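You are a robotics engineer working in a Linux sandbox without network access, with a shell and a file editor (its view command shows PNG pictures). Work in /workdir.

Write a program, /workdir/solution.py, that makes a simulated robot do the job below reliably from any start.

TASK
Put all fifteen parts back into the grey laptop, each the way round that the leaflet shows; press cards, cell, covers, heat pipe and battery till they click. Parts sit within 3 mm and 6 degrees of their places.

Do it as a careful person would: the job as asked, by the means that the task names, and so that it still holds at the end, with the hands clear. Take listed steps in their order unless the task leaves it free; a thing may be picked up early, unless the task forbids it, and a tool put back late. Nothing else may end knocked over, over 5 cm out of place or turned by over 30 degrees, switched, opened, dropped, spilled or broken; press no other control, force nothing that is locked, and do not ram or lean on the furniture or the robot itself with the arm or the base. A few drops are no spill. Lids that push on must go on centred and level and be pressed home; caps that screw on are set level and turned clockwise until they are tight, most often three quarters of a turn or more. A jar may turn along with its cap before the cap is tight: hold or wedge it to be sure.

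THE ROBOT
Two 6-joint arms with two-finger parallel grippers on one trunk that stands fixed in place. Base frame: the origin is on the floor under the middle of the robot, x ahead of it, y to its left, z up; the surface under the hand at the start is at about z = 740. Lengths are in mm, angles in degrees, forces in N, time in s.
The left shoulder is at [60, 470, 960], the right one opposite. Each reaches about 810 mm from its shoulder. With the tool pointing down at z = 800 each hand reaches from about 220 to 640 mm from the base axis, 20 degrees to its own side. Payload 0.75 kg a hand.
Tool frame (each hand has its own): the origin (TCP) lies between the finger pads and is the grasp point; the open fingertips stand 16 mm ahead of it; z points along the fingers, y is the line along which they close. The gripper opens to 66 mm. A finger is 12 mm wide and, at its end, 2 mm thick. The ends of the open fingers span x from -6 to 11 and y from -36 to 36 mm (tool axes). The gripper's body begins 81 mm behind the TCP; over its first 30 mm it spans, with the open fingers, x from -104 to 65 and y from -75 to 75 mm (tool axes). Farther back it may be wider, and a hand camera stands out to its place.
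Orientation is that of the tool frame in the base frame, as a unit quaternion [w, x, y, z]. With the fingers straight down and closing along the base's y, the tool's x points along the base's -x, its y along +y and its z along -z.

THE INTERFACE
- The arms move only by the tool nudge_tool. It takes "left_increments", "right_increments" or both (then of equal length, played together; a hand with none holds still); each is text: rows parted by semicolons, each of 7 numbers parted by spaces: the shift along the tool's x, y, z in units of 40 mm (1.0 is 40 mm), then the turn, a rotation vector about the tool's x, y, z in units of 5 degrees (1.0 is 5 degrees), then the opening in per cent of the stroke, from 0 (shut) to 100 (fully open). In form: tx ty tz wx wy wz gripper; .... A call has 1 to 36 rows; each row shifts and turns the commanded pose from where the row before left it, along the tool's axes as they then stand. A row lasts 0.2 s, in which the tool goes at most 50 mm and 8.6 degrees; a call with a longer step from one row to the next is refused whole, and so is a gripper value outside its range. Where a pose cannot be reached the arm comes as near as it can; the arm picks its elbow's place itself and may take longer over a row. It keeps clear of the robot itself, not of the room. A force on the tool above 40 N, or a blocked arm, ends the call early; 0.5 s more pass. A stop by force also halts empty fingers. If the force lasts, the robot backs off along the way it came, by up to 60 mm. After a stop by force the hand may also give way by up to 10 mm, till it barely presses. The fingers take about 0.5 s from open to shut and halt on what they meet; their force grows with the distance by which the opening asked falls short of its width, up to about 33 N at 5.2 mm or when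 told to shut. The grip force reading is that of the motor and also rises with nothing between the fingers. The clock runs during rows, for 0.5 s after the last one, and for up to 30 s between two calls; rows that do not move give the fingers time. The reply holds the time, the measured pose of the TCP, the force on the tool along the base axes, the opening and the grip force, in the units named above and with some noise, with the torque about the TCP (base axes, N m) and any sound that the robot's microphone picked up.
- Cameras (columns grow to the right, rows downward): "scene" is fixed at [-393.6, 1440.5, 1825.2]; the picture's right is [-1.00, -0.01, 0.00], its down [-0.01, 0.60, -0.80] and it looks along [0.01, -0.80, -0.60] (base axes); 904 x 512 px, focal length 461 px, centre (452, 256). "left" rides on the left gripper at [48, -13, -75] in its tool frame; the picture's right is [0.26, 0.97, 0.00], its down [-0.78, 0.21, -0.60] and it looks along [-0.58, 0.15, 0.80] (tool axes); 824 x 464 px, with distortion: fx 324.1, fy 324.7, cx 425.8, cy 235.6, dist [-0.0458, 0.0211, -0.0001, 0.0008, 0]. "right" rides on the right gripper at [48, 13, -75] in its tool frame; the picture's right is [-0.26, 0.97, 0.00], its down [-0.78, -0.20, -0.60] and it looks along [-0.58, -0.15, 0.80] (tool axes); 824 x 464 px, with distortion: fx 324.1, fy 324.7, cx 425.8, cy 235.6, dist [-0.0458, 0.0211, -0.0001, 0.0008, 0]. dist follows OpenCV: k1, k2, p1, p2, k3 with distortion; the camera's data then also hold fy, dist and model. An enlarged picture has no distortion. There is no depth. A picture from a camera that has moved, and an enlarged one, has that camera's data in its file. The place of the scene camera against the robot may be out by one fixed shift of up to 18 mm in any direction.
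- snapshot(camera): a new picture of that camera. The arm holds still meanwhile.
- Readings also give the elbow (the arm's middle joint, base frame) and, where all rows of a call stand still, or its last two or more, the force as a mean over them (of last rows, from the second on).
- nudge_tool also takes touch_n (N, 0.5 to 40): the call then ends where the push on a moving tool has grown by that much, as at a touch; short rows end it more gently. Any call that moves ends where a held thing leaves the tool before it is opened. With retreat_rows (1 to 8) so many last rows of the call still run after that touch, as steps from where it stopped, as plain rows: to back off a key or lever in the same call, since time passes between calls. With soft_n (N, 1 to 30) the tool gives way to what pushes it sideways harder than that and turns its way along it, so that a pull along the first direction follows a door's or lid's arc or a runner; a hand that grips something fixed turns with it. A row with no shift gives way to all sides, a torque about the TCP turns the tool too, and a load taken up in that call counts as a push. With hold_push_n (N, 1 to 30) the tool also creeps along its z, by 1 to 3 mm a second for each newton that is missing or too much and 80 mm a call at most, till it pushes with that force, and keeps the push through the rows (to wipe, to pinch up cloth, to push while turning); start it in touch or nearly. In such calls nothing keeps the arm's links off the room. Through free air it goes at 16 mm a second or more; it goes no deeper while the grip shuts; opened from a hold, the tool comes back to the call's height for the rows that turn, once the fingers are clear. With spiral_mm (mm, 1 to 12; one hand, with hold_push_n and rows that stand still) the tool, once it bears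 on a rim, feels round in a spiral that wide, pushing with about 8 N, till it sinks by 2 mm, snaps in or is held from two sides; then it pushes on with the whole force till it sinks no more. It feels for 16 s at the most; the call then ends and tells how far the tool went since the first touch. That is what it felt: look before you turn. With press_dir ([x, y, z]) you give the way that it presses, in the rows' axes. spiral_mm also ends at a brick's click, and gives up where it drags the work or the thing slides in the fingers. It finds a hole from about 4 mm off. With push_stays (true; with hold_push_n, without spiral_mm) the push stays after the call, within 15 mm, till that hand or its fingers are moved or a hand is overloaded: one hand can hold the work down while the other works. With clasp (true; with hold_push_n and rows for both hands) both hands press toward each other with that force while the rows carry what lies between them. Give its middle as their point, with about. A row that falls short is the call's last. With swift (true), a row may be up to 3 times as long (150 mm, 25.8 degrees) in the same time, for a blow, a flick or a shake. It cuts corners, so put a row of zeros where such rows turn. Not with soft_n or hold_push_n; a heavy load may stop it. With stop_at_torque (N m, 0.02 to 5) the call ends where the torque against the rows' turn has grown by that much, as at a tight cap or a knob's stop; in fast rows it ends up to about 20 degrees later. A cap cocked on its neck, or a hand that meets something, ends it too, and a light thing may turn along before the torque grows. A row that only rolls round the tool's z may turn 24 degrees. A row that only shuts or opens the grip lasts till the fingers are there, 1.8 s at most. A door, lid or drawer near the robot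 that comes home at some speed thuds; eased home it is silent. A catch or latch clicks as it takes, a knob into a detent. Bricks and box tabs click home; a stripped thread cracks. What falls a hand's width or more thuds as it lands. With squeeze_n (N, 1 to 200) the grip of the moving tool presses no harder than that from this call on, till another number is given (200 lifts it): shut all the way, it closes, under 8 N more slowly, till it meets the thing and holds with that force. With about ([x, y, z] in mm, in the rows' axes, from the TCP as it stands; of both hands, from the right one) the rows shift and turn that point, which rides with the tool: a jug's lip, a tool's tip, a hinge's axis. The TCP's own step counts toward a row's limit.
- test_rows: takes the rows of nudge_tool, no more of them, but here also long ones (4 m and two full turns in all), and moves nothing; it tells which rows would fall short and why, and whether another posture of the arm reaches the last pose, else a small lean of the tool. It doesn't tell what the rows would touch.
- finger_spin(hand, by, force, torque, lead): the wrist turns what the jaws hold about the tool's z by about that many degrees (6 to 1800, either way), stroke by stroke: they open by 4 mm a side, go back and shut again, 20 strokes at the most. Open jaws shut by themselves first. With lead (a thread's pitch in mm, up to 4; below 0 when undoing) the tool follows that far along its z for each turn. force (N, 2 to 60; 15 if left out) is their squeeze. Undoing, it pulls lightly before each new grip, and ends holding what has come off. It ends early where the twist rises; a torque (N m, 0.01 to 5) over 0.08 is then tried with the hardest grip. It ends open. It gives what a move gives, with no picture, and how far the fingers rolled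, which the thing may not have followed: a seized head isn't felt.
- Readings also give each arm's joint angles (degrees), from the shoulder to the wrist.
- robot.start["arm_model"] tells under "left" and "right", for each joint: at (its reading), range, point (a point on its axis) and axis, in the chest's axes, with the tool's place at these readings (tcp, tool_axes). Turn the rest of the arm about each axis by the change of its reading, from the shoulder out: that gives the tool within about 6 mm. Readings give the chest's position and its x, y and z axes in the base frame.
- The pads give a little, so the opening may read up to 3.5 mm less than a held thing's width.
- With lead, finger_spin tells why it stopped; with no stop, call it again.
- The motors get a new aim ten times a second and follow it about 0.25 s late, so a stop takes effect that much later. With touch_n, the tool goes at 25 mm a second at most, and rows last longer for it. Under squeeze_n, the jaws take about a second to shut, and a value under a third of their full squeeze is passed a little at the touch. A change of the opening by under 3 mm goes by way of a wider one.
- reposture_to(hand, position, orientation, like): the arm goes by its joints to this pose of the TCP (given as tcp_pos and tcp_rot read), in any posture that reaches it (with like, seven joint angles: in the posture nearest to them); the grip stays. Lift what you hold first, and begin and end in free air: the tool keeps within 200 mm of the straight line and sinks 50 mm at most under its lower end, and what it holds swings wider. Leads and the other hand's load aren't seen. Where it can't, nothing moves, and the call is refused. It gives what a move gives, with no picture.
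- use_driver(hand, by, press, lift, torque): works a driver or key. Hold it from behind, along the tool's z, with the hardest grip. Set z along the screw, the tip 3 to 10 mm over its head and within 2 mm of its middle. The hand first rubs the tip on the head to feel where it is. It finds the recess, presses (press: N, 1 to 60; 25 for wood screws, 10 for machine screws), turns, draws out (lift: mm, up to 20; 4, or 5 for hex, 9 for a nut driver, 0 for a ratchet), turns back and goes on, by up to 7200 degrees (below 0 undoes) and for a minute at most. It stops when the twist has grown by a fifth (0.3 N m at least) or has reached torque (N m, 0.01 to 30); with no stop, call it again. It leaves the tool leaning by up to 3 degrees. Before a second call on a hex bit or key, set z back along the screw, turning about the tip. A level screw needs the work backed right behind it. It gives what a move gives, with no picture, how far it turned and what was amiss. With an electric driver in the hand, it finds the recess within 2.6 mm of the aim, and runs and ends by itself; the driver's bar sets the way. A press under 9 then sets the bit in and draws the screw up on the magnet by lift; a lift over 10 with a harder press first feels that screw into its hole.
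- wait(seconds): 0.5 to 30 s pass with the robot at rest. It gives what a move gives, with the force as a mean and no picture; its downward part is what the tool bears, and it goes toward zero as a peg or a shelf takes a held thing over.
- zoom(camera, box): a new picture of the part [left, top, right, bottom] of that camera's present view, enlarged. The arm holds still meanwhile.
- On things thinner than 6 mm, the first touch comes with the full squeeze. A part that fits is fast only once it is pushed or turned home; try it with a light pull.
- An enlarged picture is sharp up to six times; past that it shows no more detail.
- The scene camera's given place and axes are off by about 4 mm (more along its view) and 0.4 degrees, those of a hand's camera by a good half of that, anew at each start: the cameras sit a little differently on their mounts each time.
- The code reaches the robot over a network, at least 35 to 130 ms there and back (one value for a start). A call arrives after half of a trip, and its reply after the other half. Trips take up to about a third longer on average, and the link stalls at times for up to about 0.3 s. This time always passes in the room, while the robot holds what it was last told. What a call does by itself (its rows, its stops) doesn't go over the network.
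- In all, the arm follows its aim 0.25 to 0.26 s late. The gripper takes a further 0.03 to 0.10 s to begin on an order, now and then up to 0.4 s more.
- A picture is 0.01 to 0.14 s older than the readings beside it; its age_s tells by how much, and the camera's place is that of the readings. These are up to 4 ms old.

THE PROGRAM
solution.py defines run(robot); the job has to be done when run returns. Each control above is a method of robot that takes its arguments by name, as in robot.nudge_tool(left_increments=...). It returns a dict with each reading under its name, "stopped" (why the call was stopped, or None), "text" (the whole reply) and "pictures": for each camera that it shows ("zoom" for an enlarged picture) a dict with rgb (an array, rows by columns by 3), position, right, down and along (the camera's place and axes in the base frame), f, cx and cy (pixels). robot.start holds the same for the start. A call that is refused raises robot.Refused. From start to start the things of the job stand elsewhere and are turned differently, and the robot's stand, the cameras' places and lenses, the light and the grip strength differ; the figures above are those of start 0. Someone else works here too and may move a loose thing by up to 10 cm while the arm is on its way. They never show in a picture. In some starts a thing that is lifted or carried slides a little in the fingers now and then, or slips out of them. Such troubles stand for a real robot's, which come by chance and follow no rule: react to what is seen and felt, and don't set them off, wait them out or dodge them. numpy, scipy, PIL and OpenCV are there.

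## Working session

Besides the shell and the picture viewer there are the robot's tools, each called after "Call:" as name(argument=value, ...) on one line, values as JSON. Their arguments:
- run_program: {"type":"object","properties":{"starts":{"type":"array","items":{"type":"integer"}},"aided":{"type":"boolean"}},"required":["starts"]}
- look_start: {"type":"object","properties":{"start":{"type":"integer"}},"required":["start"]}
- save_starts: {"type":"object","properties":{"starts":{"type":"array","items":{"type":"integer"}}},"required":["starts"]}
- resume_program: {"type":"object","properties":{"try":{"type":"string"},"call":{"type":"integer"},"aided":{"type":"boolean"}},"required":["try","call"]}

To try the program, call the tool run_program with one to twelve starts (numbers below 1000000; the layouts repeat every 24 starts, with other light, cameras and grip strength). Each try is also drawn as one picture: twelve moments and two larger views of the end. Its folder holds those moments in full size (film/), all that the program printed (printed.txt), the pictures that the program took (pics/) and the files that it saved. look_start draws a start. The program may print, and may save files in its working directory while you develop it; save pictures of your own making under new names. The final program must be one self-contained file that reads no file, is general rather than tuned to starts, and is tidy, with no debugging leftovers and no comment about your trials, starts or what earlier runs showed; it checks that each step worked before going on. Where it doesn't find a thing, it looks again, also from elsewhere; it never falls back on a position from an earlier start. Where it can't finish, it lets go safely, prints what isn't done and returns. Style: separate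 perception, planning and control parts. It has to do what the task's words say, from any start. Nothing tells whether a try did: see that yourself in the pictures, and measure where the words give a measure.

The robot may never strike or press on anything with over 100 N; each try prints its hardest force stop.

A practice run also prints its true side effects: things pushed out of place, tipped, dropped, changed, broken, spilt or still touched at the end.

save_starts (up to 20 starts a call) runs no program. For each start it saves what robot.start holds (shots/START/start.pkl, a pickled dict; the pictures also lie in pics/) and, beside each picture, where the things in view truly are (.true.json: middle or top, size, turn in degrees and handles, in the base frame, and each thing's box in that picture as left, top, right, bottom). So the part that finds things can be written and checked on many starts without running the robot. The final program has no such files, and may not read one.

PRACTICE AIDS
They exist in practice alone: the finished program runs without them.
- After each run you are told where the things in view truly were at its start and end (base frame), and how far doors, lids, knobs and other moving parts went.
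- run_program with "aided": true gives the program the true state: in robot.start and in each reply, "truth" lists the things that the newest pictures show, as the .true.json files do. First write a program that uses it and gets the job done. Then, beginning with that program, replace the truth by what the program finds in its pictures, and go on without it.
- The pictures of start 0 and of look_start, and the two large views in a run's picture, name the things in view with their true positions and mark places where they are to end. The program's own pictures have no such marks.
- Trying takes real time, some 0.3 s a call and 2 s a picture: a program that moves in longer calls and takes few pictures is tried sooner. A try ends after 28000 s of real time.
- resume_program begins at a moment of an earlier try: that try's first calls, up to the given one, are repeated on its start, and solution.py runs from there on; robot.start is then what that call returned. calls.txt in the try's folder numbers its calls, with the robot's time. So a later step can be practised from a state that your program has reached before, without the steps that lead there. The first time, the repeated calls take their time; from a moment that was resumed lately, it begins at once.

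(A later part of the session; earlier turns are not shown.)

```bash
cd /workdir; ls; cat dev/mk.sh; cat dev/rake.py; diff -r src src_030 | head -300
```

```text
dev
pics
runs
shots
solution.py
src
src_014
src_017
src_018
src_019
src_021
src_025
src_026
src_027
src_028
src_029
src_030
start0
#!/bin/bash
cd /workdir; cat src/*.py > solution.py; if [ -n "$1" ]; then cat dev/hook.py "$@" >> solution.py; fi; python -c "import ast;ast.parse(open('solution.py').read())" && wc -l solution.py
RAKE_PICTURES = True
def outward_rake(errand, side, held):
    relief, middle, pipe = errand.relief, errand.start[:3, 3], apply(held, corners_of(HEAT_PIPE))
    end, outward, options = max(apply(held, PIPE_ENDS), key=lambda point: point[2]), bearing(side, middle), [Rake(math.inf, None, None)]
    hanging = np.array([facing(outward + swing, -pitch) @ shift(*-end) for swing in range(156, 205, 12) for pitch in range(40, 76, 3)])
    for swerve, far in itertools.product((0, -15, 15, -30, 30), (785, 770, 755)):
        way = apply(turn(z=outward + swerve), [(far + 10 - stretch(middle)) / math.cos(math.radians(swerve)), 0, 0])
        foot = apply(errand.start, footprint(errand.model) * 0.8); u, v, _ = apply(inv(errand.laptop), middle + way)
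        if v > BEHIND - 5 or abs(u) > 560 or relief.room(relief.heights, np.vstack([foot + s * way for s in (0.3, 0.6, 1)])) < -1: continue
        spot = apply(errand.start, behind(errand.model, (way @ errand.start[:3, :3])[:2], 11))
        stages = np.array([shift(*spot + by) @ hanging for by in ([0, 0, 40], [0, 0, 20], 0, way)])
        costs = abs(swerve) / 15 + (785 - far) / 3 + np.mean([relief.reach_costs(side, tools, STROKE) for tools in stages], axis=0)
        costs[relief.room(relief.near, apply_each(stages, pipe)).min(0) < 0] = math.inf
        options.append(Rake(costs.min(), end, stages[:, costs.argmin()]))
    return cheapest(options)
def refit_all(self):
    scene = self.scene; x, y = scene.first_place[:2, 3]
    natural = any(math.hypot(x - a, y - b) < 20 for a, b in ((547, 30), (547, -20))) or any(p.model is FAN and math.hypot(p.pose[0, 3] - 714, p.pose[1, 3] - 381) < 15 for p in scene.loose)
    for part in [] if natural else sorted((p for p in scene.loose if p.model in (FAN, SPEAKER) and stretch(p.pose[:3, 3]) > 590), key=lambda p: -stretch(p.pose[:3, 3])):
        keep = best_rake, EASY_REACH; G['best_rake'], G['EASY_REACH'] = outward_rake, 0
        try:
            self.borrow_pipe(Errand(scene, part, BAYS[0 if part.model is SPEAKER else 3]))
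            print(f'pushed out: {[(p.model.name, int(stretch(p.pose[:3, 3]))) for p in scene.loose if p.model is part.model]}'); break
        except Trouble as t: print(f'push: {t}'); self.free_hand(self.busy)
        finally: G['best_rake'], G['EASY_REACH'] = keep
    for k in (0, 1, 2, 3, 4, 13): self.refit(BAYS[k])
    del BAYS[14], BAYS[5:13]
Job.refit_all = refit_all
diff -r src/10_models.py src_030/10_models.py
127d126
< PIPE_ENDS = [(-146, 27.6, 6.4), (146, 27.6, 6.4)]
diff -r src/40_scene.py src_030/40_scene.py
5c5
< SIDEWAYS, BEFORE, BEHIND = 590, 255, 370    # how far from the laptop's middle a part of it may lie
---
> SIDEWAYS, BEFORE, BEHIND = 590, 255, 330    # how far from the laptop's middle a part of it may lie
diff -r src/55_grasp.py src_030/55_grasp.py
284,290d283
< @dataclass
< class Rake:
<     cost: float
<     end: np.ndarray     # the end of the heat pipe that does the work, in the tool's frame
<     tools: np.ndarray   # the tool's poses: over where the stroke ends, over where it begins, at its start and end
< 
< 
299,303d291
< def behind(model, way, gap):
<     """The point near a part's foot, a gap away from it, from which it is pushed that way."""
<     return *-way / np.abs(way / (np.array(model.size[:2]) / 2 + gap)).max(), 2
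< 
< 
306c294,295
<     a, b = np.minimum(0.3 * np.array(model.size[:2]), 16)
---
>     half = np.array(model.size[:2]) / 2
>     a, b = np.minimum(0.6 * half, 16)
312c301
<         spots.append((-5, behind(model, way, 6)))
---
>         spots.append((-5, (*-way / np.abs(way / (half + 6)).max(), 2)))
348,373d336
< 
< 
< def best_rake(errand, side, held):
<     """How a hand that holds the heat pipe so can draw a far part nearer with the pipe's hanging end."""
<     relief, middle, pipe = errand.relief, errand.start[:3, 3], apply(held, corners_of(HEAT_PIPE))
<     end, outward, options = max(apply(held, PIPE_ENDS), key=lambda point: point[2]), bearing(side, middle), []
<     hanging = np.array([facing(outward + swing, -pitch) @ shift(*-end)
<                         for swing in range(156, 205, 6) for pitch in range(40, 76, 3)])
<     for swerve in (0, -15, 15, -30, 30):
<         way = apply(turn(z=outward + swerve), [EASY_REACH - 20 - stretch(middle), 0, 0])
<         spot = apply(errand.start, behind(errand.model, (way @ errand.start[:3, :3])[:2], 11))
<         stages = np.array([shift(*spot + by) @ hanging for by in (way + [0, 0, 30], [0, 0, 20], 0, way)])
<         costs = abs(swerve) / 15 + np.mean([relief.reach_costs(side, tools, STROKE) for tools in stages], axis=0)
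<         costs[relief.room(relief.near, apply_each(stages, pipe)).min(0) < 0] = math.inf
<         options.append(Rake(costs.min(), end, stages[:, costs.argmin()]))
<     return cheapest(options)
< 
< 
< def best_rake_pick(errand, loan):
<     """How to take the heat pipe, whose errand is loan, so as to rake in a far part: well aslant."""
<     side = min(SHOULDER, key=lambda side: norm(errand.start[:3, 3] - SHOULDER[side]))
<     picks = [pick for hold in HEAT_PIPE.holds for spin in spins_for(HEAT_PIPE, hold)
<              for pick in loan.picks(side, hold, spin) if pick.grasp.lean[2, 0] > 0.3]
<     return cheapest([Pick(math.inf)] + [
<         replace(pick, cost=pick.cost + best_rake(errand, side, inv(pick.grasp.part_tool())).cost)
<         for pick in sorted(picks, key=lambda pick: pick.cost)[:60]])
diff -r src/70_job.py src_030/70_job.py
29c29
<     return turned < 4.5 and (aside < 2.4 if bay.clicks else aside < 1.6 and high < highest and tilt < 3)
---
>     return aside < 2.4 and turned < 4.5 and (bay.clicks or (high < highest and tilt < 3))
155,160d154
<     def measure_hold(self, arm, model, held):
<         """How a part is held, as far as a picture tells."""
<         view = arm.look()
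<         seen = sight_held(view, model, held)
<         return inv(view.tool) @ seen.pose if backing(model, seen) > TRUSTED else held
< 
210c204,206
<         return self.measure_hold(arm, model, held)
---
>         view = arm.look()
>         seen = sight_held(view, model, held)
>         return inv(view.tool) @ seen.pose if backing(model, seen) > TRUSTED else held
279,285c275,276
<         self.put_back(arm, errand.model, held, width, taken)
<         return None
< 
<     def put_back(self, arm, model, held, width, tool):
<         self.travel_to(arm, shift(z=25) @ tool, [apply(held, corners_of(model))])
<         arm.creep(shift(z=25) @ tool, TIP, weighing(0.25, 0.6, 0.6), 1.5)
<         arm.reach(tool, TIP, 5, free=False)
---
>         self.travel_to(arm, shift(z=25) @ taken, [apply(held, corners_of(errand.model))])
>         arm.reach(taken, TIP, 5, free=False)
286a278
>         return None
334,373d325
<     def rake(self, errand, arm, held):
<         """Draw a far part nearer with the end of the heat pipe in the hand."""
<         stroke = best_rake(errand, arm.side, held)
<         if stroke.cost == math.inf:
<             raise Trouble('the heat pipe does not reach it')
<         before, over, start, end = stroke.tools
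<         self.travel_to(arm, before, [apply(held, corners_of(HEAT_PIPE))])
<         arm.reach(over, stroke.end, 10)
<         arm.creep(over, stroke.end, weighing(0.5, 0.1, 0.1), 2.0)
<         arm.reach(start, stroke.end, 5)
<         arm.creep(start, stroke.end, weighing(1.5, 0.1, 0.1), 3.0, 2)
<         for share in (0.25, 0.5, 0.75, 1):
<             arm.reach(start + share * (end - start), stroke.end, 6, free=False)
<         arm.rise(30)
< 
<     def borrow_pipe(self, errand):
<         """Take up the heat pipe, rake in with it a part that no hand reaches, and put the pipe back."""
<         scene, part = self.scene, errand.part
<         pipe = next((other for other in scene.loose if other.model is HEAT_PIPE and other is not part), None)
<         loan = pipe and stretch(part.pose[:3, 3]) > EASY_REACH and Errand(scene, pipe, errand.bay)
<         if not loan or (pick := best_rake_pick(errand, loan)).cost == math.inf:
<             raise Trouble(f'the {part.model.name} or its bay is out of reach')
<         lying = self.approach(loan, pick.side, pick.part_tool, loan.widest_jaws(pick))
<         if lying is None:
<             return
<         arm, width = self.busy, pick.grasp.hold.width
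<         held = self.grip(arm, HEAT_PIPE, lying, pick)
<         scene.loose.remove(pipe)
<         try:
<             self.rake(errand, arm, held)
<         except Trouble as trouble:
<             if not arm.holds(width):
<                 raise
<             print(f'raking in the {part.model.name}: {trouble}')
<             self.back_off(arm)
<         held = self.measure_hold(arm, HEAT_PIPE, held)
<         self.put_back(arm, HEAT_PIPE, held, width, lying @ pick.part_tool @ inv(held @ pick.grasp.part_tool()))
<         scene.loose = [other for other in scene.loose if other is not part] + [pipe]
<         self.seek([part.model.kind], part.pose[:3, 3])
< 
426c378
<             return self.borrow_pipe(errand)
---
>             raise Trouble(f'the {part.model.name} or its bay is out of reach')
```

```bash
cd /workdir; dev/mk.sh dev/rake.py
```

```text
2340 solution.py
```

Call:
run_program(starts=[47,77,132,49,50,51,52,56,61,64,66,69], aided=true)

```text
start 47: the program ran to its end; ended at 453 s after 253 calls; force stops 0; side effects: none; picture: runs/031_start47/film.png
truly, at the start (base frame, mm): laptop touchpad middle [469.0, 406.0, 754.0], turned -89.0 degrees; laptop speaker middle [764.0, 440.0, 745.0], turned -12.0 degrees; laptop speaker middle [350.0, -207.0, 750.0], turned 94.0 degrees; cooling fan middle [432.0, 281.0, 749.0], turned -93.0 degrees; cooling fan middle [753.0, -311.0, 744.0], turned -29.0 degrees; green memory module middle [459.0, -224.0, 754.0], turned -86.0 degrees; green memory module middle [462.0, -328.0, 754.0], turned -90.0 degrees; black drive card middle [549.0, 410.0, 754.0], turned -87.0 degrees; white wireless card middle [618.0, 272.0, 754.0], turned -89.0 degrees; clock cell middle [617.0, 337.0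, 754.0], turned -89.0 degrees; red port board middle [617.0, -271.0, 756.0], turned -85.0 degrees; copper heat pipe middle [366.0, 33.0, 754.0], turned -89.0 degrees; blue heat spreader middle [550.0, 297.0, 754.0], turned -91.0 degrees; perforated shield middle [363.0, -354.0, 749.0], turned -42.0 degrees; slim battery middle [336.0, 394.0, 749.0], turned -85.0 degrees; pipe rest middle [372.0, 33.0, 747.0], turned -89.0 degrees
truly, at the end (base frame, mm): laptop touchpad middle [449.0, 55.0, 751.0], turned -91.0 degrees; laptop speaker middle [448.0, 191.0, 754.0], turned -91.0 degrees; laptop speaker middle [446.0, -82.0, 754.0], turned 89.0 degrees; cooling fan middle [586.0, 174.0, 753.0], turned -91.0 degrees; cooling fan middle [584.0, -67.0, 753.0], turned -91.0 degrees; green memory module middle [459.0, -224.0, 754.0], turned -86.0 degrees; green memory module middle [462.0, -328.0, 754.0], turned -90.0 degrees; black drive card middle [549.0, 410.0, 754.0], turned -87.0 degrees; white wireless card middle [618.0, 272.0, 754.0], turned -89.0 degrees; clock cell middle [617.0, 337.0, 754.0], turned -89.0 degrees; red port board middle [617.0, -271.0, 756.0], turned -85.0 degrees; copper heat pipe middle [603.0, 53.0, 755.0], turned -91.0 degrees; blue heat spreader middle [550.0, 297.0, 754.0], turned -91.0 degrees; perforated shield middle [363.0, -354.0, 749.0], turned -42.0 degrees; slim battery middle [336.0, 394.0, 749.0], turned -85.0 degrees; wide parts board middle [505.0, 351.0, 746.0], turned -89.0 degrees
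102 drawing the laptop nearer: stopped in row 5 (left hand): the held thing left the tool; the commanded pose is n
453 all fifteen parts are fitted

start 77: the program ran to its end; ended at 373 s after 218 calls; force stops 0; side effects: none; picture: runs/031_start77/film.png
truly, at the start (base frame, mm): laptop touchpad middle [473.0, 365.0, 754.0], turned -90.0 degrees; laptop speaker middle [754.0, 303.0, 745.0], turned -106.0 degrees; laptop speaker middle [558.0, -441.0, 750.0], turned -28.0 degrees; cooling fan middle [472.0, 245.0, 749.0], turned -86.0 degrees; cooling fan middle [584.0, -355.0, 749.0], turned 19.0 degrees; green memory module middle [505.0, -281.0, 754.0], turned -92.0 degrees; green memory module middle [498.0, -385.0, 754.0], turned -96.0 degrees; black drive card middle [553.0, 367.0, 754.0], turned -88.0 degrees; white wireless card middle [619.0, 229.0, 754.0], turned -90.0 degrees; clock cell middle [620.0, 294.0, 754.0], turned -90.0 degrees; red port board middle [658.0, -345.0, 756.0], turned -91.0 degrees; copper heat pipe middle [354.0, 29.0, 754.0], turned -90.0 degrees; blue heat spreader middle [552.0, 254.0, 754.0], turned -92.0 degrees; perforated shield middle [418.0, -362.0, 749.0], turned -101.0 degrees; slim battery middle [378.0, 365.0, 749.0], turned -95.0 degrees; pipe rest middle [360.0, 29.0, 747.0], turned -90.0 degrees
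truly, at the end (base frame, mm): laptop touchpad middle [450.0, -46.0, 751.0], turned -89.0 degrees; laptop speaker middle [447.0, 91.0, 754.0], turned -90.0 degrees; laptop speaker middle [448.0, -182.0, 754.0], turned -89.0 degrees; cooling fan middle [584.0, 76.0, 753.0], turned -90.0 degrees; cooling fan middle [586.0, -165.0, 753.0], turned -90.0 degrees; green memory module middle [505.0, -281.0, 754.0], turned -92.0 degrees; green memory module middle [498.0, -385.0, 754.0], turned -96.0 degrees; black drive card middle [553.0, 367.0, 754.0], turned -88.0 degrees; white wireless card middle [619.0, 229.0, 754.0], turned -90.0 degrees; clock cell middle [620.0, 294.0, 754.0], turned -90.0 degrees; red port board middle [658.0, -345.0, 756.0], turned -91.0 degrees; copper heat pipe middle [604.0, -45.0, 755.0], turned -90.0 degrees; blue heat spreader middle [552.0, 254.0, 754.0], turned -92.0 degrees; perforated shield middle [418.0, -362.0, 749.0], turned -101.0 degrees; slim battery middle [378.0, 365.0, 749.0], turned -95.0 degrees; narrow parts board middle [533.0, -335.0, 746.0], turned -94.0 degrees
124 speaker: the speaker is no longer where it was
373 all fifteen parts are fitted

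start 132: the program ran to its end; ended at 340 s after 221 calls; force stops 0; side effects: none; picture: runs/031_start132/film.png
truly, at the start (base frame, mm): laptop touchpad middle [415.0, 460.0, 754.0], turned -90.0 degrees; laptop speaker middle [597.0, 521.0, 750.0], turned -47.0 degrees; laptop speaker middle [581.0, -211.0, 750.0], turned -65.0 degrees; cooling fan middle [714.0, 381.0, 744.0], turned -100.0 degrees; cooling fan middle [501.0, -407.0, 747.0], turned -90.0 degrees; green memory module middle [496.0, -221.0, 754.0], turned -92.0 degrees; green memory module middle [489.0, -325.0, 754.0], turned -96.0 degrees; black drive card middle [495.0, 463.0, 754.0], turned -88.0 degrees; white wireless card middle [562.0, 325.0, 754.0], turned -90.0 degrees; clock cell middle [562.0, 390.0, 754.0], turned -90.0 degrees; red port board middle [649.0, -284.0, 756.0], turned -91.0 degrees; copper heat pipe middle [320.0, 101.0, 754.0], turned -91.0 degrees; blue heat spreader middle [495.0, 350.0, 754.0], turned -92.0 degrees; perforated shield middle [410.0, -211.0, 749.0], turned 77.0 degrees; slim battery middle [309.0, 466.0, 749.0], turned 84.0 degrees; pipe rest middle [326.0, 101.0, 747.0], turned -91.0 degrees
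truly, at the end (base frame, mm): laptop touchpad middle [425.0, 80.0, 751.0], turned -90.0 degrees; laptop speaker middle [423.0, 216.0, 754.0], turned 90.0 degrees; laptop speaker middle [423.0, -56.0, 754.0], turned -90.0 degrees; cooling fan middle [561.0, 200.0, 753.0], turned -90.0 degrees; cooling fan middle [561.0, -40.0, 753.0], turned -90.0 degrees; green memory module middle [496.0, -221.0, 754.0], turned -92.0 degrees; green memory module middle [489.0, -325.0, 754.0], turned -96.0 degrees; black drive card middle [495.0, 463.0, 754.0], turned -88.0 degrees; white wireless card middle [562.0, 325.0, 754.0], turned -90.0 degrees; clock cell middle [562.0, 390.0, 754.0], turned -90.0 degrees; red port board middle [649.0, -284.0, 756.0], turned -91.0 degrees; copper heat pipe middle [579.0, 80.0, 755.0], turned -90.0 degrees; blue heat spreader middle [495.0, 350.0, 754.0], turned -92.0 degrees; perforated shield middle [410.0, -211.0, 749.0], turned 77.0 degrees; slim battery middle [309.0, 466.0, 749.0], turned 84.0 degrees; wide parts board middle [450.0, 405.0, 746.0], turned -90.0 degrees
340 all fifteen parts are fitted

start 49: the program ran to its end; ended at 454 s after 274 calls; force stops 0; side effects: none; picture: runs/031_start49/film.png
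truly, at the start (base frame, mm): laptop touchpad middle [415.0, 360.0, 754.0], turned -90.0 degrees; laptop speaker middle [490.0, 493.0, 745.0], turned 114.0 degrees; laptop speaker middle [507.0, -519.0, 745.0], turned -114.0 degrees; cooling fan middle [698.0, 292.0, 744.0], turned -64.0 degrees; cooling fan middle [606.0, -256.0, 749.0], turned 176.0 degrees; green memory module middle [426.0, -272.0, 754.0], turned -89.0 degrees; green memory module middle [424.0, -376.0, 754.0], turned -93.0 degrees; black drive card middle [495.0, 363.0, 754.0], turned -88.0 degrees; white wireless card middle [562.0, 225.0, 754.0], turned -90.0 degrees; clock cell middle [562.0, 290.0, 754.0], turned -90.0 degrees; red port board middle [582.0, -328.0, 756.0], turned -88.0 degrees; copper heat pipe middle [311.0, -5.0, 754.0], turned -91.0 degrees; blue heat spreader middle [495.0, 250.0, 754.0], turned -92.0 degrees; perforated shield middle [299.0, -367.0, 749.0], turned 72.0 degrees; slim battery middle [343.0, 212.0, 749.0], turned -9.0 degrees; wide parts board middle [450.0, 305.0, 746.0], turned -90.0 degrees
truly, at the end (base frame, mm): laptop touchpad middle [425.0, -20.0, 751.0], turned -90.0 degrees; laptop speaker middle [423.0, 116.0, 754.0], turned -90.0 degrees; laptop speaker middle [423.0, -156.0, 754.0], turned -90.0 degrees; cooling fan middle [561.0, 100.0, 753.0], turned -90.0 degrees; cooling fan middle [561.0, -140.0, 753.0], turned -90.0 degrees; green memory module middle [426.0, -272.0, 754.0], turned -89.0 degrees; green memory module middle [424.0, -376.0, 754.0], turned -93.0 degrees; black drive card middle [495.0, 363.0, 754.0], turned -88.0 degrees; white wireless card middle [562.0, 225.0, 754.0], turned -90.0 degrees; clock cell middle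 [562.0, 290.0, 754.0], turned -90.0 degrees; copper heat pipe middle [579.0, -20.0, 755.0], turned -90.0 degrees; blue heat spreader middle [495.0, 250.0, 754.0], turned -92.0 degrees; perforated shield middle [299.0, -367.0, 749.0], turned 72.0 degrees; slim battery middle [343.0, 212.0, 749.0], turned -9.0 degrees; folded blue t-shirt middle [475.0, 793.0, 769.0], turned -89.0 degrees; narrow parts board middle [457.0, -325.0, 746.0], turned -91.0 degrees
138 pushed out: [('fan', 592), ('fan', 745)]
454 all fifteen parts are fitted

start 50: the program ran to its end; ended at 381 s after 206 calls; force stops 0; side effects: none; picture: runs/031_start50/film.png
truly, at the start (base frame, mm): laptop touchpad middle [457.0, 340.0, 754.0], turned -91.0 degrees; laptop speaker middle [702.0, 227.0, 745.0], turned -92.0 degrees; laptop speaker middle [511.0, -511.0, 748.0], turned -98.0 degrees; cooling fan middle [432.0, 239.0, 749.0], turned -166.0 degrees; cooling fan middle [672.0, -315.0, 749.0], turned -47.0 degrees; green memory module middle [477.0, -342.0, 754.0], turned -86.0 degrees; green memory module middle [479.0, -446.0, 754.0], turned -90.0 degrees; black drive card middle [537.0, 341.0, 754.0], turned -89.0 degrees; white wireless card middle [600.0, 202.0, 754.0], turned -91.0 degrees; clock cell middle [602.0, 267.0, 754.0], turned -91.0 degrees; red port board middle [635.0, -390.0, 756.0], turned -85.0 degrees; copper heat pipe middle [357.0, -25.0, 754.0], turned -98.0 degrees; blue heat spreader middle [534.0, 228.0, 754.0], turned -93.0 degrees; perforated shield middle [387.0, -489.0, 749.0], turned -114.0 degrees; slim battery middle [339.0, 302.0, 749.0], turned 77.0 degrees; wide parts board middle [490.0, 284.0, 746.0], turned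 -91.0 degrees
truly, at the end (base frame, mm): laptop touchpad middle [450.0, -65.0, 751.0], turned -90.0 degrees; laptop speaker middle [446.0, 71.0, 754.0], turned -89.0 degrees; laptop speaker middle [449.0, -202.0, 754.0], turned -89.0 degrees; cooling fan middle [584.0, 56.0, 753.0], turned -89.0 degrees; cooling fan middle [587.0, -185.0, 753.0], turned -89.0 degrees; green memory module middle [477.0, -342.0, 754.0], turned -86.0 degrees; green memory module middle [479.0, -446.0, 754.0], turned -90.0 degrees; black drive card middle [537.0, 341.0, 754.0], turned -89.0 degrees; white wireless card middle [600.0, 202.0, 754.0], turned -91.0 degrees; clock cell middle [602.0, 267.0, 754.0], turned -91.0 degrees; red port board middle [635.0, -390.0, 756.0], turned -85.0 degrees; copper heat pipe middle [604.0, -64.0, 755.0], turned -90.0 degrees; blue heat spreader middle [534.0, 228.0, 754.0], turned -93.0 degrees; perforated shield middle [387.0, -489.0, 749.0], turned -114.0 degrees; slim battery middle [339.0, 302.0, 749.0], turned 77.0 degrees; narrow parts board middle [510.0, -393.0, 746.0], turned -88.0 degrees
114 push: the speaker or its bay is out of reach
114 push: the fan or its bay is out of reach
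381 all fifteen parts are fitted

start 51: the program ran to its end; ended at 397 s after 251 calls; force stops 0; side effects: none; picture: runs/031_start51/film.png
truly, at the start (base frame, mm): laptop touchpad middle [415.0, 360.0, 754.0], turned -90.0 degrees; laptop speaker middle [497.0, 478.0, 745.0], turned 63.0 degrees; laptop speaker middle [672.0, -364.0, 745.0], turned 13.0 degrees; cooling fan middle [675.0, 238.0, 744.0], turned -108.0 degrees; cooling fan middle [640.0, -267.0, 747.0], turned 75.0 degrees; green memory module middle [417.0, -263.0, 754.0], turned -88.0 degrees; green memory module middle [417.0, -367.0, 754.0], turned -92.0 degrees; black drive card middle [495.0, 363.0, 754.0], turned -88.0 degrees; white wireless card middle [562.0, 225.0, 754.0], turned -90.0 degrees; clock cell middle [562.0, 290.0, 754.0], turned -90.0 degrees; red port board middle [574.0, -315.0, 756.0], turned -87.0 degrees; copper heat pipe middle [309.0, -13.0, 754.0], turned -98.0 degrees; blue heat spreader middle [495.0, 250.0, 754.0], turned -92.0 degrees; perforated shield middle [344.0, -315.0, 749.0], turned -89.0 degrees; slim battery middle [296.0, 347.0, 749.0], turned -103.0 degrees; pipe rest middle [315.0, -14.0, 747.0], turned -98.0 degrees
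truly, at the end (base frame, mm): laptop touchpad middle [425.0, -20.0, 751.0], turned -90.0 degrees; laptop speaker middle [423.0, -156.0, 754.0], turned 90.0 degrees; cooling fan middle [561.0, 100.0, 753.0], turned -90.0 degrees; cooling fan middle [561.0, -140.0, 753.0], turned -90.0 degrees; green memory module middle [417.0, -263.0, 754.0], turned -88.0 degrees; green memory module middle [417.0, -367.0, 754.0], turned -92.0 degrees; black drive card middle [495.0, 363.0, 754.0], turned -88.0 degrees; white wireless card middle [562.0, 225.0, 754.0], turned -90.0 degrees; clock cell middle [562.0, 290.0, 754.0], turned -90.0 degrees; red port board middle [574.0, -315.0, 756.0], turned -87.0 degrees; copper heat pipe middle [579.0, -20.0, 755.0], turned -90.0 degrees; blue heat spreader middle [495.0, 250.0, 754.0], turned -92.0 degrees; perforated shield middle [344.0, -315.0, 749.0], turned -89.0 degrees; slim battery middle [296.0, 347.0, 749.0], turned -103.0 degrees; folded blue t-shirt middle [475.0, 793.0, 769.0], turned -89.0 degrees; narrow parts board middle [449.0, -315.0, 746.0], turned -90.0 degrees
139 pushed out: [('fan', 617), ('fan', 730)]
397 all fifteen parts are fitted

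start 52: the program ran to its end; ended at 466 s after 275 calls; force stops 0; side effects: none; picture: runs/031_start52/film.png
truly, at the start (base frame, mm): laptop touchpad middle [495.0, 434.0, 754.0], turned -88.0 degrees; laptop speaker middle [744.0, 447.0, 745.0], turned 139.0 degrees; laptop speaker middle [650.0, -430.0, 750.0], turned 73.0 degrees; cooling fan middle [511.0, 285.0, 749.0], turned -25.0 degrees; cooling fan middle [639.0, -326.0, 749.0], turned -176.0 degrees; green memory module middle [577.0, -279.0, 754.0], turned -84.0 degrees; green memory module middle [585.0, -383.0, 754.0], turned -88.0 degrees; black drive card middle [575.0, 440.0, 754.0], turned -86.0 degrees; white wireless card middle [647.0, 305.0, 754.0], turned -88.0 degrees; clock cell middle [644.0, 370.0, 754.0], turned -88.0 degrees; red port board middle [737.0, -319.0, 756.0], turned -83.0 degrees; copper heat pipe middle [406.0, 33.0, 754.0], turned -96.0 degrees; blue heat spreader middle [579.0, 327.0, 754.0], turned -90.0 degrees; perforated shield middle [468.0, -413.0, 749.0], turned 64.0 degrees; slim battery middle [412.0, 375.0, 749.0], turned -88.0 degrees; touchpad bracket middle [515.0, -830.0, 756.0], turned -92.0 degrees
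truly, at the end (base frame, mm): laptop touchpad middle [498.0, 59.0, 751.0], turned -91.0 degrees; laptop speaker middle [498.0, 196.0, 754.0], turned 89.0 degrees; laptop speaker middle [495.0, -76.0, 754.0], turned 89.0 degrees; cooling fan middle [635.0, 178.0, 753.0], turned -91.0 degrees; cooling fan middle [633.0, -62.0, 753.0], turned -91.0 degrees; green memory module middle [577.0, -279.0, 754.0], turned -84.0 degrees; black drive card middle [575.0, 440.0, 754.0], turned -86.0 degrees; white wireless card middle [647.0, 305.0, 754.0], turned -88.0 degrees; clock cell middle [644.0, 370.0, 754.0], turned -88.0 degrees; red port board middle [737.0, -319.0, 756.0], turned -83.0 degrees; copper heat pipe middle [652.0, 58.0, 755.0], turned -90.0 degrees; blue heat spreader middle [579.0, 327.0, 754.0], turned -90.0 degrees; perforated shield middle [468.0, -413.0, 749.0], turned 64.0 degrees; slim battery middle [412.0, 375.0, 749.0], turned -88.0 degrees; wide parts board middle [532.0, 380.0, 746.0], turned -88.0 degrees; touchpad bracket middle [515.0, -830.0, 756.0], turned -92.0 degrees
177 pushed out: [('speaker', 601), ('speaker', 733)]
466 all fifteen parts are fitted

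start 56: the program ran to its end; ended at 370 s after 237 calls; force stops 0; side effects: none; picture: runs/031_start56/film.png
truly, at the start (base frame, mm): laptop touchpad middle [436.0, 409.0, 754.0], turned -88.0 degrees; laptop speaker middle [686.0, 184.0, 745.0], turned -88.0 degrees; laptop speaker middle [401.0, -494.0, 745.0], turned -73.0 degrees; cooling fan middle [312.0, 217.0, 748.0], turned 106.0 degrees; cooling fan middle [475.0, -248.0, 749.0], turned 88.0 degrees; green memory module middle [417.0, -287.0, 754.0], turned -89.0 degrees; green memory module middle [415.0, -391.0, 754.0], turned -93.0 degrees; black drive card middle [516.0, 415.0, 754.0], turned -86.0 degrees; white wireless card middle [588.0, 280.0, 754.0], turned -88.0 degrees; clock cell middle [585.0, 345.0, 754.0], turned -88.0 degrees; red port board middle [573.0, -341.0, 756.0], turned -88.0 degrees; copper heat pipe middle [312.0, -64.0, 754.0], turned -84.0 degrees; blue heat spreader middle [520.0, 303.0, 754.0], turned -90.0 degrees; perforated shield middle [306.0, -311.0, 749.0], turned -114.0 degrees; slim battery middle [330.0, 429.0, 749.0], turned 79.0 degrees; pipe rest middle [318.0, -63.0, 747.0], turned -84.0 degrees
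truly, at the end (base frame, mm): laptop touchpad middle [424.0, -20.0, 751.0], turned -90.0 degrees; laptop speaker middle [422.0, 116.0, 754.0], turned -90.0 degrees; laptop speaker middle [423.0, -156.0, 754.0], turned -90.0 degrees; cooling fan middle [560.0, 100.0, 753.0], turned -90.0 degrees; cooling fan middle [561.0, -140.0, 753.0], turned -90.0 degrees; green memory module middle [417.0, -287.0, 754.0], turned -89.0 degrees; green memory module middle [415.0, -391.0, 754.0], turned -93.0 degrees; black drive card middle [516.0, 415.0, 754.0], turned -86.0 degrees; white wireless card middle [588.0, 280.0, 754.0], turned -88.0 degrees; clock cell middle [585.0, 345.0, 754.0], turned -88.0 degrees; red port board middle [573.0, -341.0, 756.0], turned -88.0 degrees; copper heat pipe middle [579.0, -20.0, 755.0], turned -90.0 degrees; blue heat spreader middle [520.0, 303.0, 754.0], turned -90.0 degrees; perforated shield middle [306.0, -311.0, 749.0], turned -114.0 degrees; slim battery middle [330.0, 429.0, 749.0], turned 79.0 degrees; narrow parts board middle [448.0, -339.0, 746.0], turned -91.0 degrees
137 pushed out: [('speaker', 344), ('speaker', 717)]
370 all fifteen parts are fitted

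start 61: the program ran to its end; ended at 494 s after 288 calls; force stops 0; side effects: none; picture: runs/031_start61/film.png
truly, at the start (base frame, mm): laptop touchpad middle [453.0, 506.0, 754.0], turned -90.0 degrees; laptop speaker middle [637.0, 632.0, 745.0], turned 19.0 degrees; laptop speaker middle [558.0, -276.0, 750.0], turned 158.0 degrees; cooling fan middle [448.0, 409.0, 749.0], turned 168.0 degrees; cooling fan middle [662.0, -313.0, 749.0], turned -86.0 degrees; green memory module middle [516.0, -140.0, 754.0], turned -92.0 degrees; green memory module middle [508.0, -244.0, 754.0], turned -96.0 degrees; black drive card middle [533.0, 509.0, 754.0], turned -88.0 degrees; white wireless card middle [599.0, 370.0, 754.0], turned -90.0 degrees; clock cell middle [599.0, 435.0, 754.0], turned -90.0 degrees; red port board middle [668.0, -204.0, 756.0], turned -91.0 degrees; copper heat pipe middle [349.0, 117.0, 754.0], turned -93.0 degrees; blue heat spreader middle [532.0, 396.0, 754.0], turned -92.0 degrees; perforated shield middle [435.0, -155.0, 749.0], turned 97.0 degrees; slim battery middle [346.0, 431.0, 749.0], turned 106.0 degrees; pipe rest middle [355.0, 116.0, 747.0], turned -93.0 degrees
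truly, at the end (base frame, mm): laptop touchpad middle [450.0, 155.0, 751.0], turned -91.0 degrees; laptop speaker middle [450.0, 291.0, 754.0], turned 89.0 degrees; laptop speaker middle [446.0, 19.0, 754.0], turned 89.0 degrees; cooling fan middle [588.0, 274.0, 753.0], turned -91.0 degrees; cooling fan middle [585.0, 34.0, 753.0], turned -91.0 degrees; green memory module middle [516.0, -140.0, 754.0], turned -92.0 degrees; green memory module middle [508.0, -244.0, 754.0], turned -96.0 degrees; black drive card middle [533.0, 509.0, 754.0], turned -88.0 degrees; white wireless card middle [599.0, 370.0, 754.0], turned -90.0 degrees; clock cell middle [599.0, 435.0, 754.0], turned -90.0 degrees; red port board middle [668.0, -204.0, 756.0], turned -91.0 degrees; copper heat pipe middle [604.0, 153.0, 755.0], turned -91.0 degrees; blue heat spreader middle [532.0, 396.0, 754.0], turned -92.0 degrees; perforated shield middle [434.0, -155.0, 749.0], turned 97.0 degrees; slim battery middle [346.0, 431.0, 749.0], turned 106.0 degrees; wide parts board middle [488.0, 451.0, 746.0], turned -90.0 degrees
101 drawing the laptop nearer: stopped in row 4 (left hand): the held thing left the tool; the commanded pose is n
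143 push: the fan or its bay is out of reach
212 pushed out: [('speaker', 540), ('speaker', 643)]
494 all fifteen parts are fitted

start 64: the program ran to its end; ended at 729 s after 393 calls; force stops 0; side effects: none; picture: runs/031_start64/film.png
truly, at the start (base frame, mm): laptop touchpad middle [358.0, 402.0, 754.0], turned -88.0 degrees; laptop speaker middle [282.0, 515.0, 745.0], turned -57.0 degrees; laptop speaker middle [213.0, -217.0, 748.0], turned 158.0 degrees; cooling fan middle [696.0, 237.0, 744.0], turned 52.0 degrees; cooling fan middle [610.0, -224.0, 744.0], turned 169.0 degrees; green memory module middle [355.0, -242.0, 754.0], turned -88.0 degrees; green memory module middle [355.0, -346.0, 754.0], turned -92.0 degrees; black drive card middle [438.0, 408.0, 754.0], turned -86.0 degrees; white wireless card middle [510.0, 273.0, 754.0], turned -88.0 degrees; clock cell middle [507.0, 338.0, 754.0], turned -88.0 degrees; red port board middle [512.0, -295.0, 756.0], turned -87.0 degrees; copper heat pipe middle [255.0, 41.0, 754.0], turned -84.0 degrees; blue heat spreader middle [442.0, 295.0, 754.0], turned -90.0 degrees; perforated shield middle [264.0, -390.0, 749.0], turned -82.0 degrees; slim battery middle [275.0, 344.0, 749.0], turned -88.0 degrees; wide parts board middle [395.0, 348.0, 746.0], turned -88.0 degrees
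truly, at the end (base frame, mm): laptop touchpad middle [375.0, 30.0, 751.0], turned -90.0 degrees; laptop speaker middle [373.0, 166.0, 754.0], turned 90.0 degrees; laptop speaker middle [373.0, -106.0, 754.0], turned 90.0 degrees; cooling fan middle [511.0, 150.0, 753.0], turned -90.0 degrees; cooling fan middle [511.0, -90.0, 753.0], turned -90.0 degrees; green memory module middle [355.0, -242.0, 754.0], turned -88.0 degrees; green memory module middle [355.0, -346.0, 754.0], turned -92.0 degrees; black drive card middle [438.0, 408.0, 754.0], turned -86.0 degrees; white wireless card middle [510.0, 273.0, 754.0], turned -88.0 degrees; clock cell middle [507.0, 338.0, 754.0], turned -88.0 degrees; red port board middle [512.0, -295.0, 756.0], turned -87.0 degrees; copper heat pipe middle [655.0, 107.0, 754.0], turned -83.0 degrees; blue heat spreader middle [442.0, 295.0, 754.0], turned -90.0 degrees; perforated shield middle [264.0, -390.0, 749.0], turned -82.0 degrees; slim battery middle [275.0, 344.0, 749.0], turned -88.0 degrees; wide parts board middle [395.0, 348.0, 746.0], turned -88.0 degrees
128 push: stopped in row 7 (left hand): the held thing left the tool; the commanded pose is now the measured one
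130 push: the fan or its bay is out of reach
476 heat pipe: the heat pipe is no longer where it was
612 heat pipe: the heat pipe is no longer where it was
718 no heat pipe is in sight
729 not fitted: heat pipe

start 66: the program ran to its end; ended at 584 s after 332 calls; force stops 0; side effects: none; picture: runs/031_start66/film.png
truly, at the start (base frame, mm): laptop touchpad middle [367.0, 467.0, 754.0], turned -96.0 degrees; laptop speaker middle [529.0, 491.0, 750.0], turned 113.0 degrees; laptop speaker middle [498.0, -182.0, 750.0], turned 63.0 degrees; cooling fan middle [565.0, 311.0, 748.0], turned -84.0 degrees; cooling fan middle [713.0, -190.0, 744.0], turned 92.0 degrees; green memory module middle [348.0, -200.0, 754.0], turned -89.0 degrees; green memory module middle [346.0, -304.0, 754.0], turned -93.0 degrees; black drive card middle [447.0, 462.0, 754.0], turned -94.0 degrees; white wireless card middle [499.0, 317.0, 754.0], turned -96.0 degrees; clock cell middle [506.0, 382.0, 754.0], turned -96.0 degrees; red port board middle [504.0, -256.0, 756.0], turned -88.0 degrees; copper heat pipe middle [263.0, 98.0, 754.0], turned -92.0 degrees; blue heat spreader middle [435.0, 349.0, 754.0], turned -98.0 degrees; perforated shield middle [276.0, -375.0, 748.0], turned -85.0 degrees; slim battery middle [277.0, 421.0, 749.0], turned -96.0 degrees; pipe rest middle [269.0, 97.0, 747.0], turned -92.0 degrees
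truly, at the end (base frame, mm): laptop touchpad middle [375.0, 80.0, 751.0], turned -90.0 degrees; laptop speaker middle [373.0, 217.0, 754.0], turned -90.0 degrees; laptop speaker middle [373.0, -56.0, 754.0], turned -90.0 degrees; cooling fan middle [511.0, 200.0, 753.0], turned -89.0 degrees; cooling fan middle [511.0, -40.0, 753.0], turned -90.0 degrees; green memory module middle [348.0, -200.0, 754.0], turned -89.0 degrees; green memory module middle [346.0, -304.0, 754.0], turned -93.0 degrees; black drive card middle [447.0, 462.0, 754.0], turned -94.0 degrees; white wireless card middle [499.0, 317.0, 754.0], turned -96.0 degrees; clock cell middle [506.0, 382.0, 754.0], turned -96.0 degrees; red port board middle [504.0, -256.0, 756.0], turned -88.0 degrees; copper heat pipe middle [529.0, 80.0, 755.0], turned -90.0 degrees; blue heat spreader middle [435.0, 349.0, 754.0], turned -98.0 degrees; perforated shield middle [276.0, -375.0, 748.0], turned -85.0 degrees; slim battery middle [277.0, 421.0, 749.0], turned -96.0 degrees; wide parts board middle [396.0, 408.0, 746.0], turned -96.0 degrees
147 pushed out: [('fan', 539), ('fan', 776)]
319 fan: row 4 (row 4: the arm would meet the robot's body; short by 4.0 mm and 0.0 degrees)
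339 fan: row 3 (row 3: the arm would meet the robot's body; short by 5.0 mm and 0.0 degrees)
358 fan: row 2 (row 2: the arm would meet the robot's body; short by 4.0 mm and 0.0 degrees)
378 fan: row 2 (row 2: the arm would meet the robot's body; short by 5.0 mm and 0.0 degrees)
398 fan: row 3 (row 3: the arm would meet the robot's body; short by 5.0 mm and 0.0 degrees)
470 fan: row 6 (row 6: the arm would meet the robot's body; short by 4.0 mm and 0.0 degrees)
584 all fifteen parts are fitted

start 69: the program ran to its end; ended at 511 s after 317 calls; force stops 0; side effects: none; picture: runs/031_start69/film.png
truly, at the start (base frame, mm): laptop touchpad middle [434.0, 483.0, 754.0], turned -74.0 degrees; laptop speaker middle [618.0, 536.0, 750.0], turned -136.0 degrees; laptop speaker middle [497.0, -179.0, 750.0], turned 109.0 degrees; cooling fan middle [470.0, 391.0, 749.0], turned 46.0 degrees; cooling fan middle [691.0, -272.0, 744.0], turned 84.0 degrees; green memory module middle [418.0, -183.0, 754.0], turned -88.0 degrees; green memory module middle [418.0, -287.0, 754.0], turned -92.0 degrees; black drive card middle [510.0, 508.0, 754.0], turned -72.0 degrees; white wireless card middle [612.0, 393.0, 754.0], turned -74.0 degrees; clock cell middle [594.0, 455.0, 754.0], turned -74.0 degrees; red port board middle [575.0, -235.0, 756.0], turned -87.0 degrees; copper heat pipe middle [317.0, 66.0, 754.0], turned -95.0 degrees; blue heat spreader middle [541.0, 399.0, 754.0], turned -76.0 degrees; perforated shield middle [324.0, -192.0, 749.0], turned 52.0 degrees; slim battery middle [367.0, 407.0, 749.0], turned -74.0 degrees; pipe rest middle [323.0, 66.0, 747.0], turned -95.0 degrees
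truly, at the end (base frame, mm): laptop touchpad middle [425.0, 80.0, 751.0], turned -90.0 degrees; laptop speaker middle [423.0, 216.0, 754.0], turned 90.0 degrees; laptop speaker middle [423.0, -56.0, 754.0], turned 90.0 degrees; cooling fan middle [561.0, 200.0, 753.0], turned -90.0 degrees; cooling fan middle [561.0, -40.0, 753.0], turned -90.0 degrees; green memory module middle [417.0, -183.0, 754.0], turned -88.0 degrees; green memory module middle [417.0, -287.0, 754.0], turned -92.0 degrees; black drive card middle [510.0, 508.0, 754.0], turned -72.0 degrees; white wireless card middle [612.0, 393.0, 754.0], turned -74.0 degrees; clock cell middle [594.0, 455.0, 754.0], turned -74.0 degrees; red port board middle [574.0, -236.0, 756.0], turned -87.0 degrees; copper heat pipe middle [579.0, 80.0, 755.0], turned -90.0 degrees; blue heat spreader middle [541.0, 399.0, 754.0], turned -76.0 degrees; perforated shield middle [323.0, -192.0, 749.0], turned 52.0 degrees; slim battery middle [367.0, 407.0, 749.0], turned -74.0 degrees; wide parts board middle [483.0, 440.0, 746.0], turned -74.0 degrees
138 pushed out: [('fan', 417), ('fan', 761)]
411 fan: stopped in row 2 (right hand): the held thing left the tool; the commanded pose is now the measured one
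511 all fifteen parts are fitted
```

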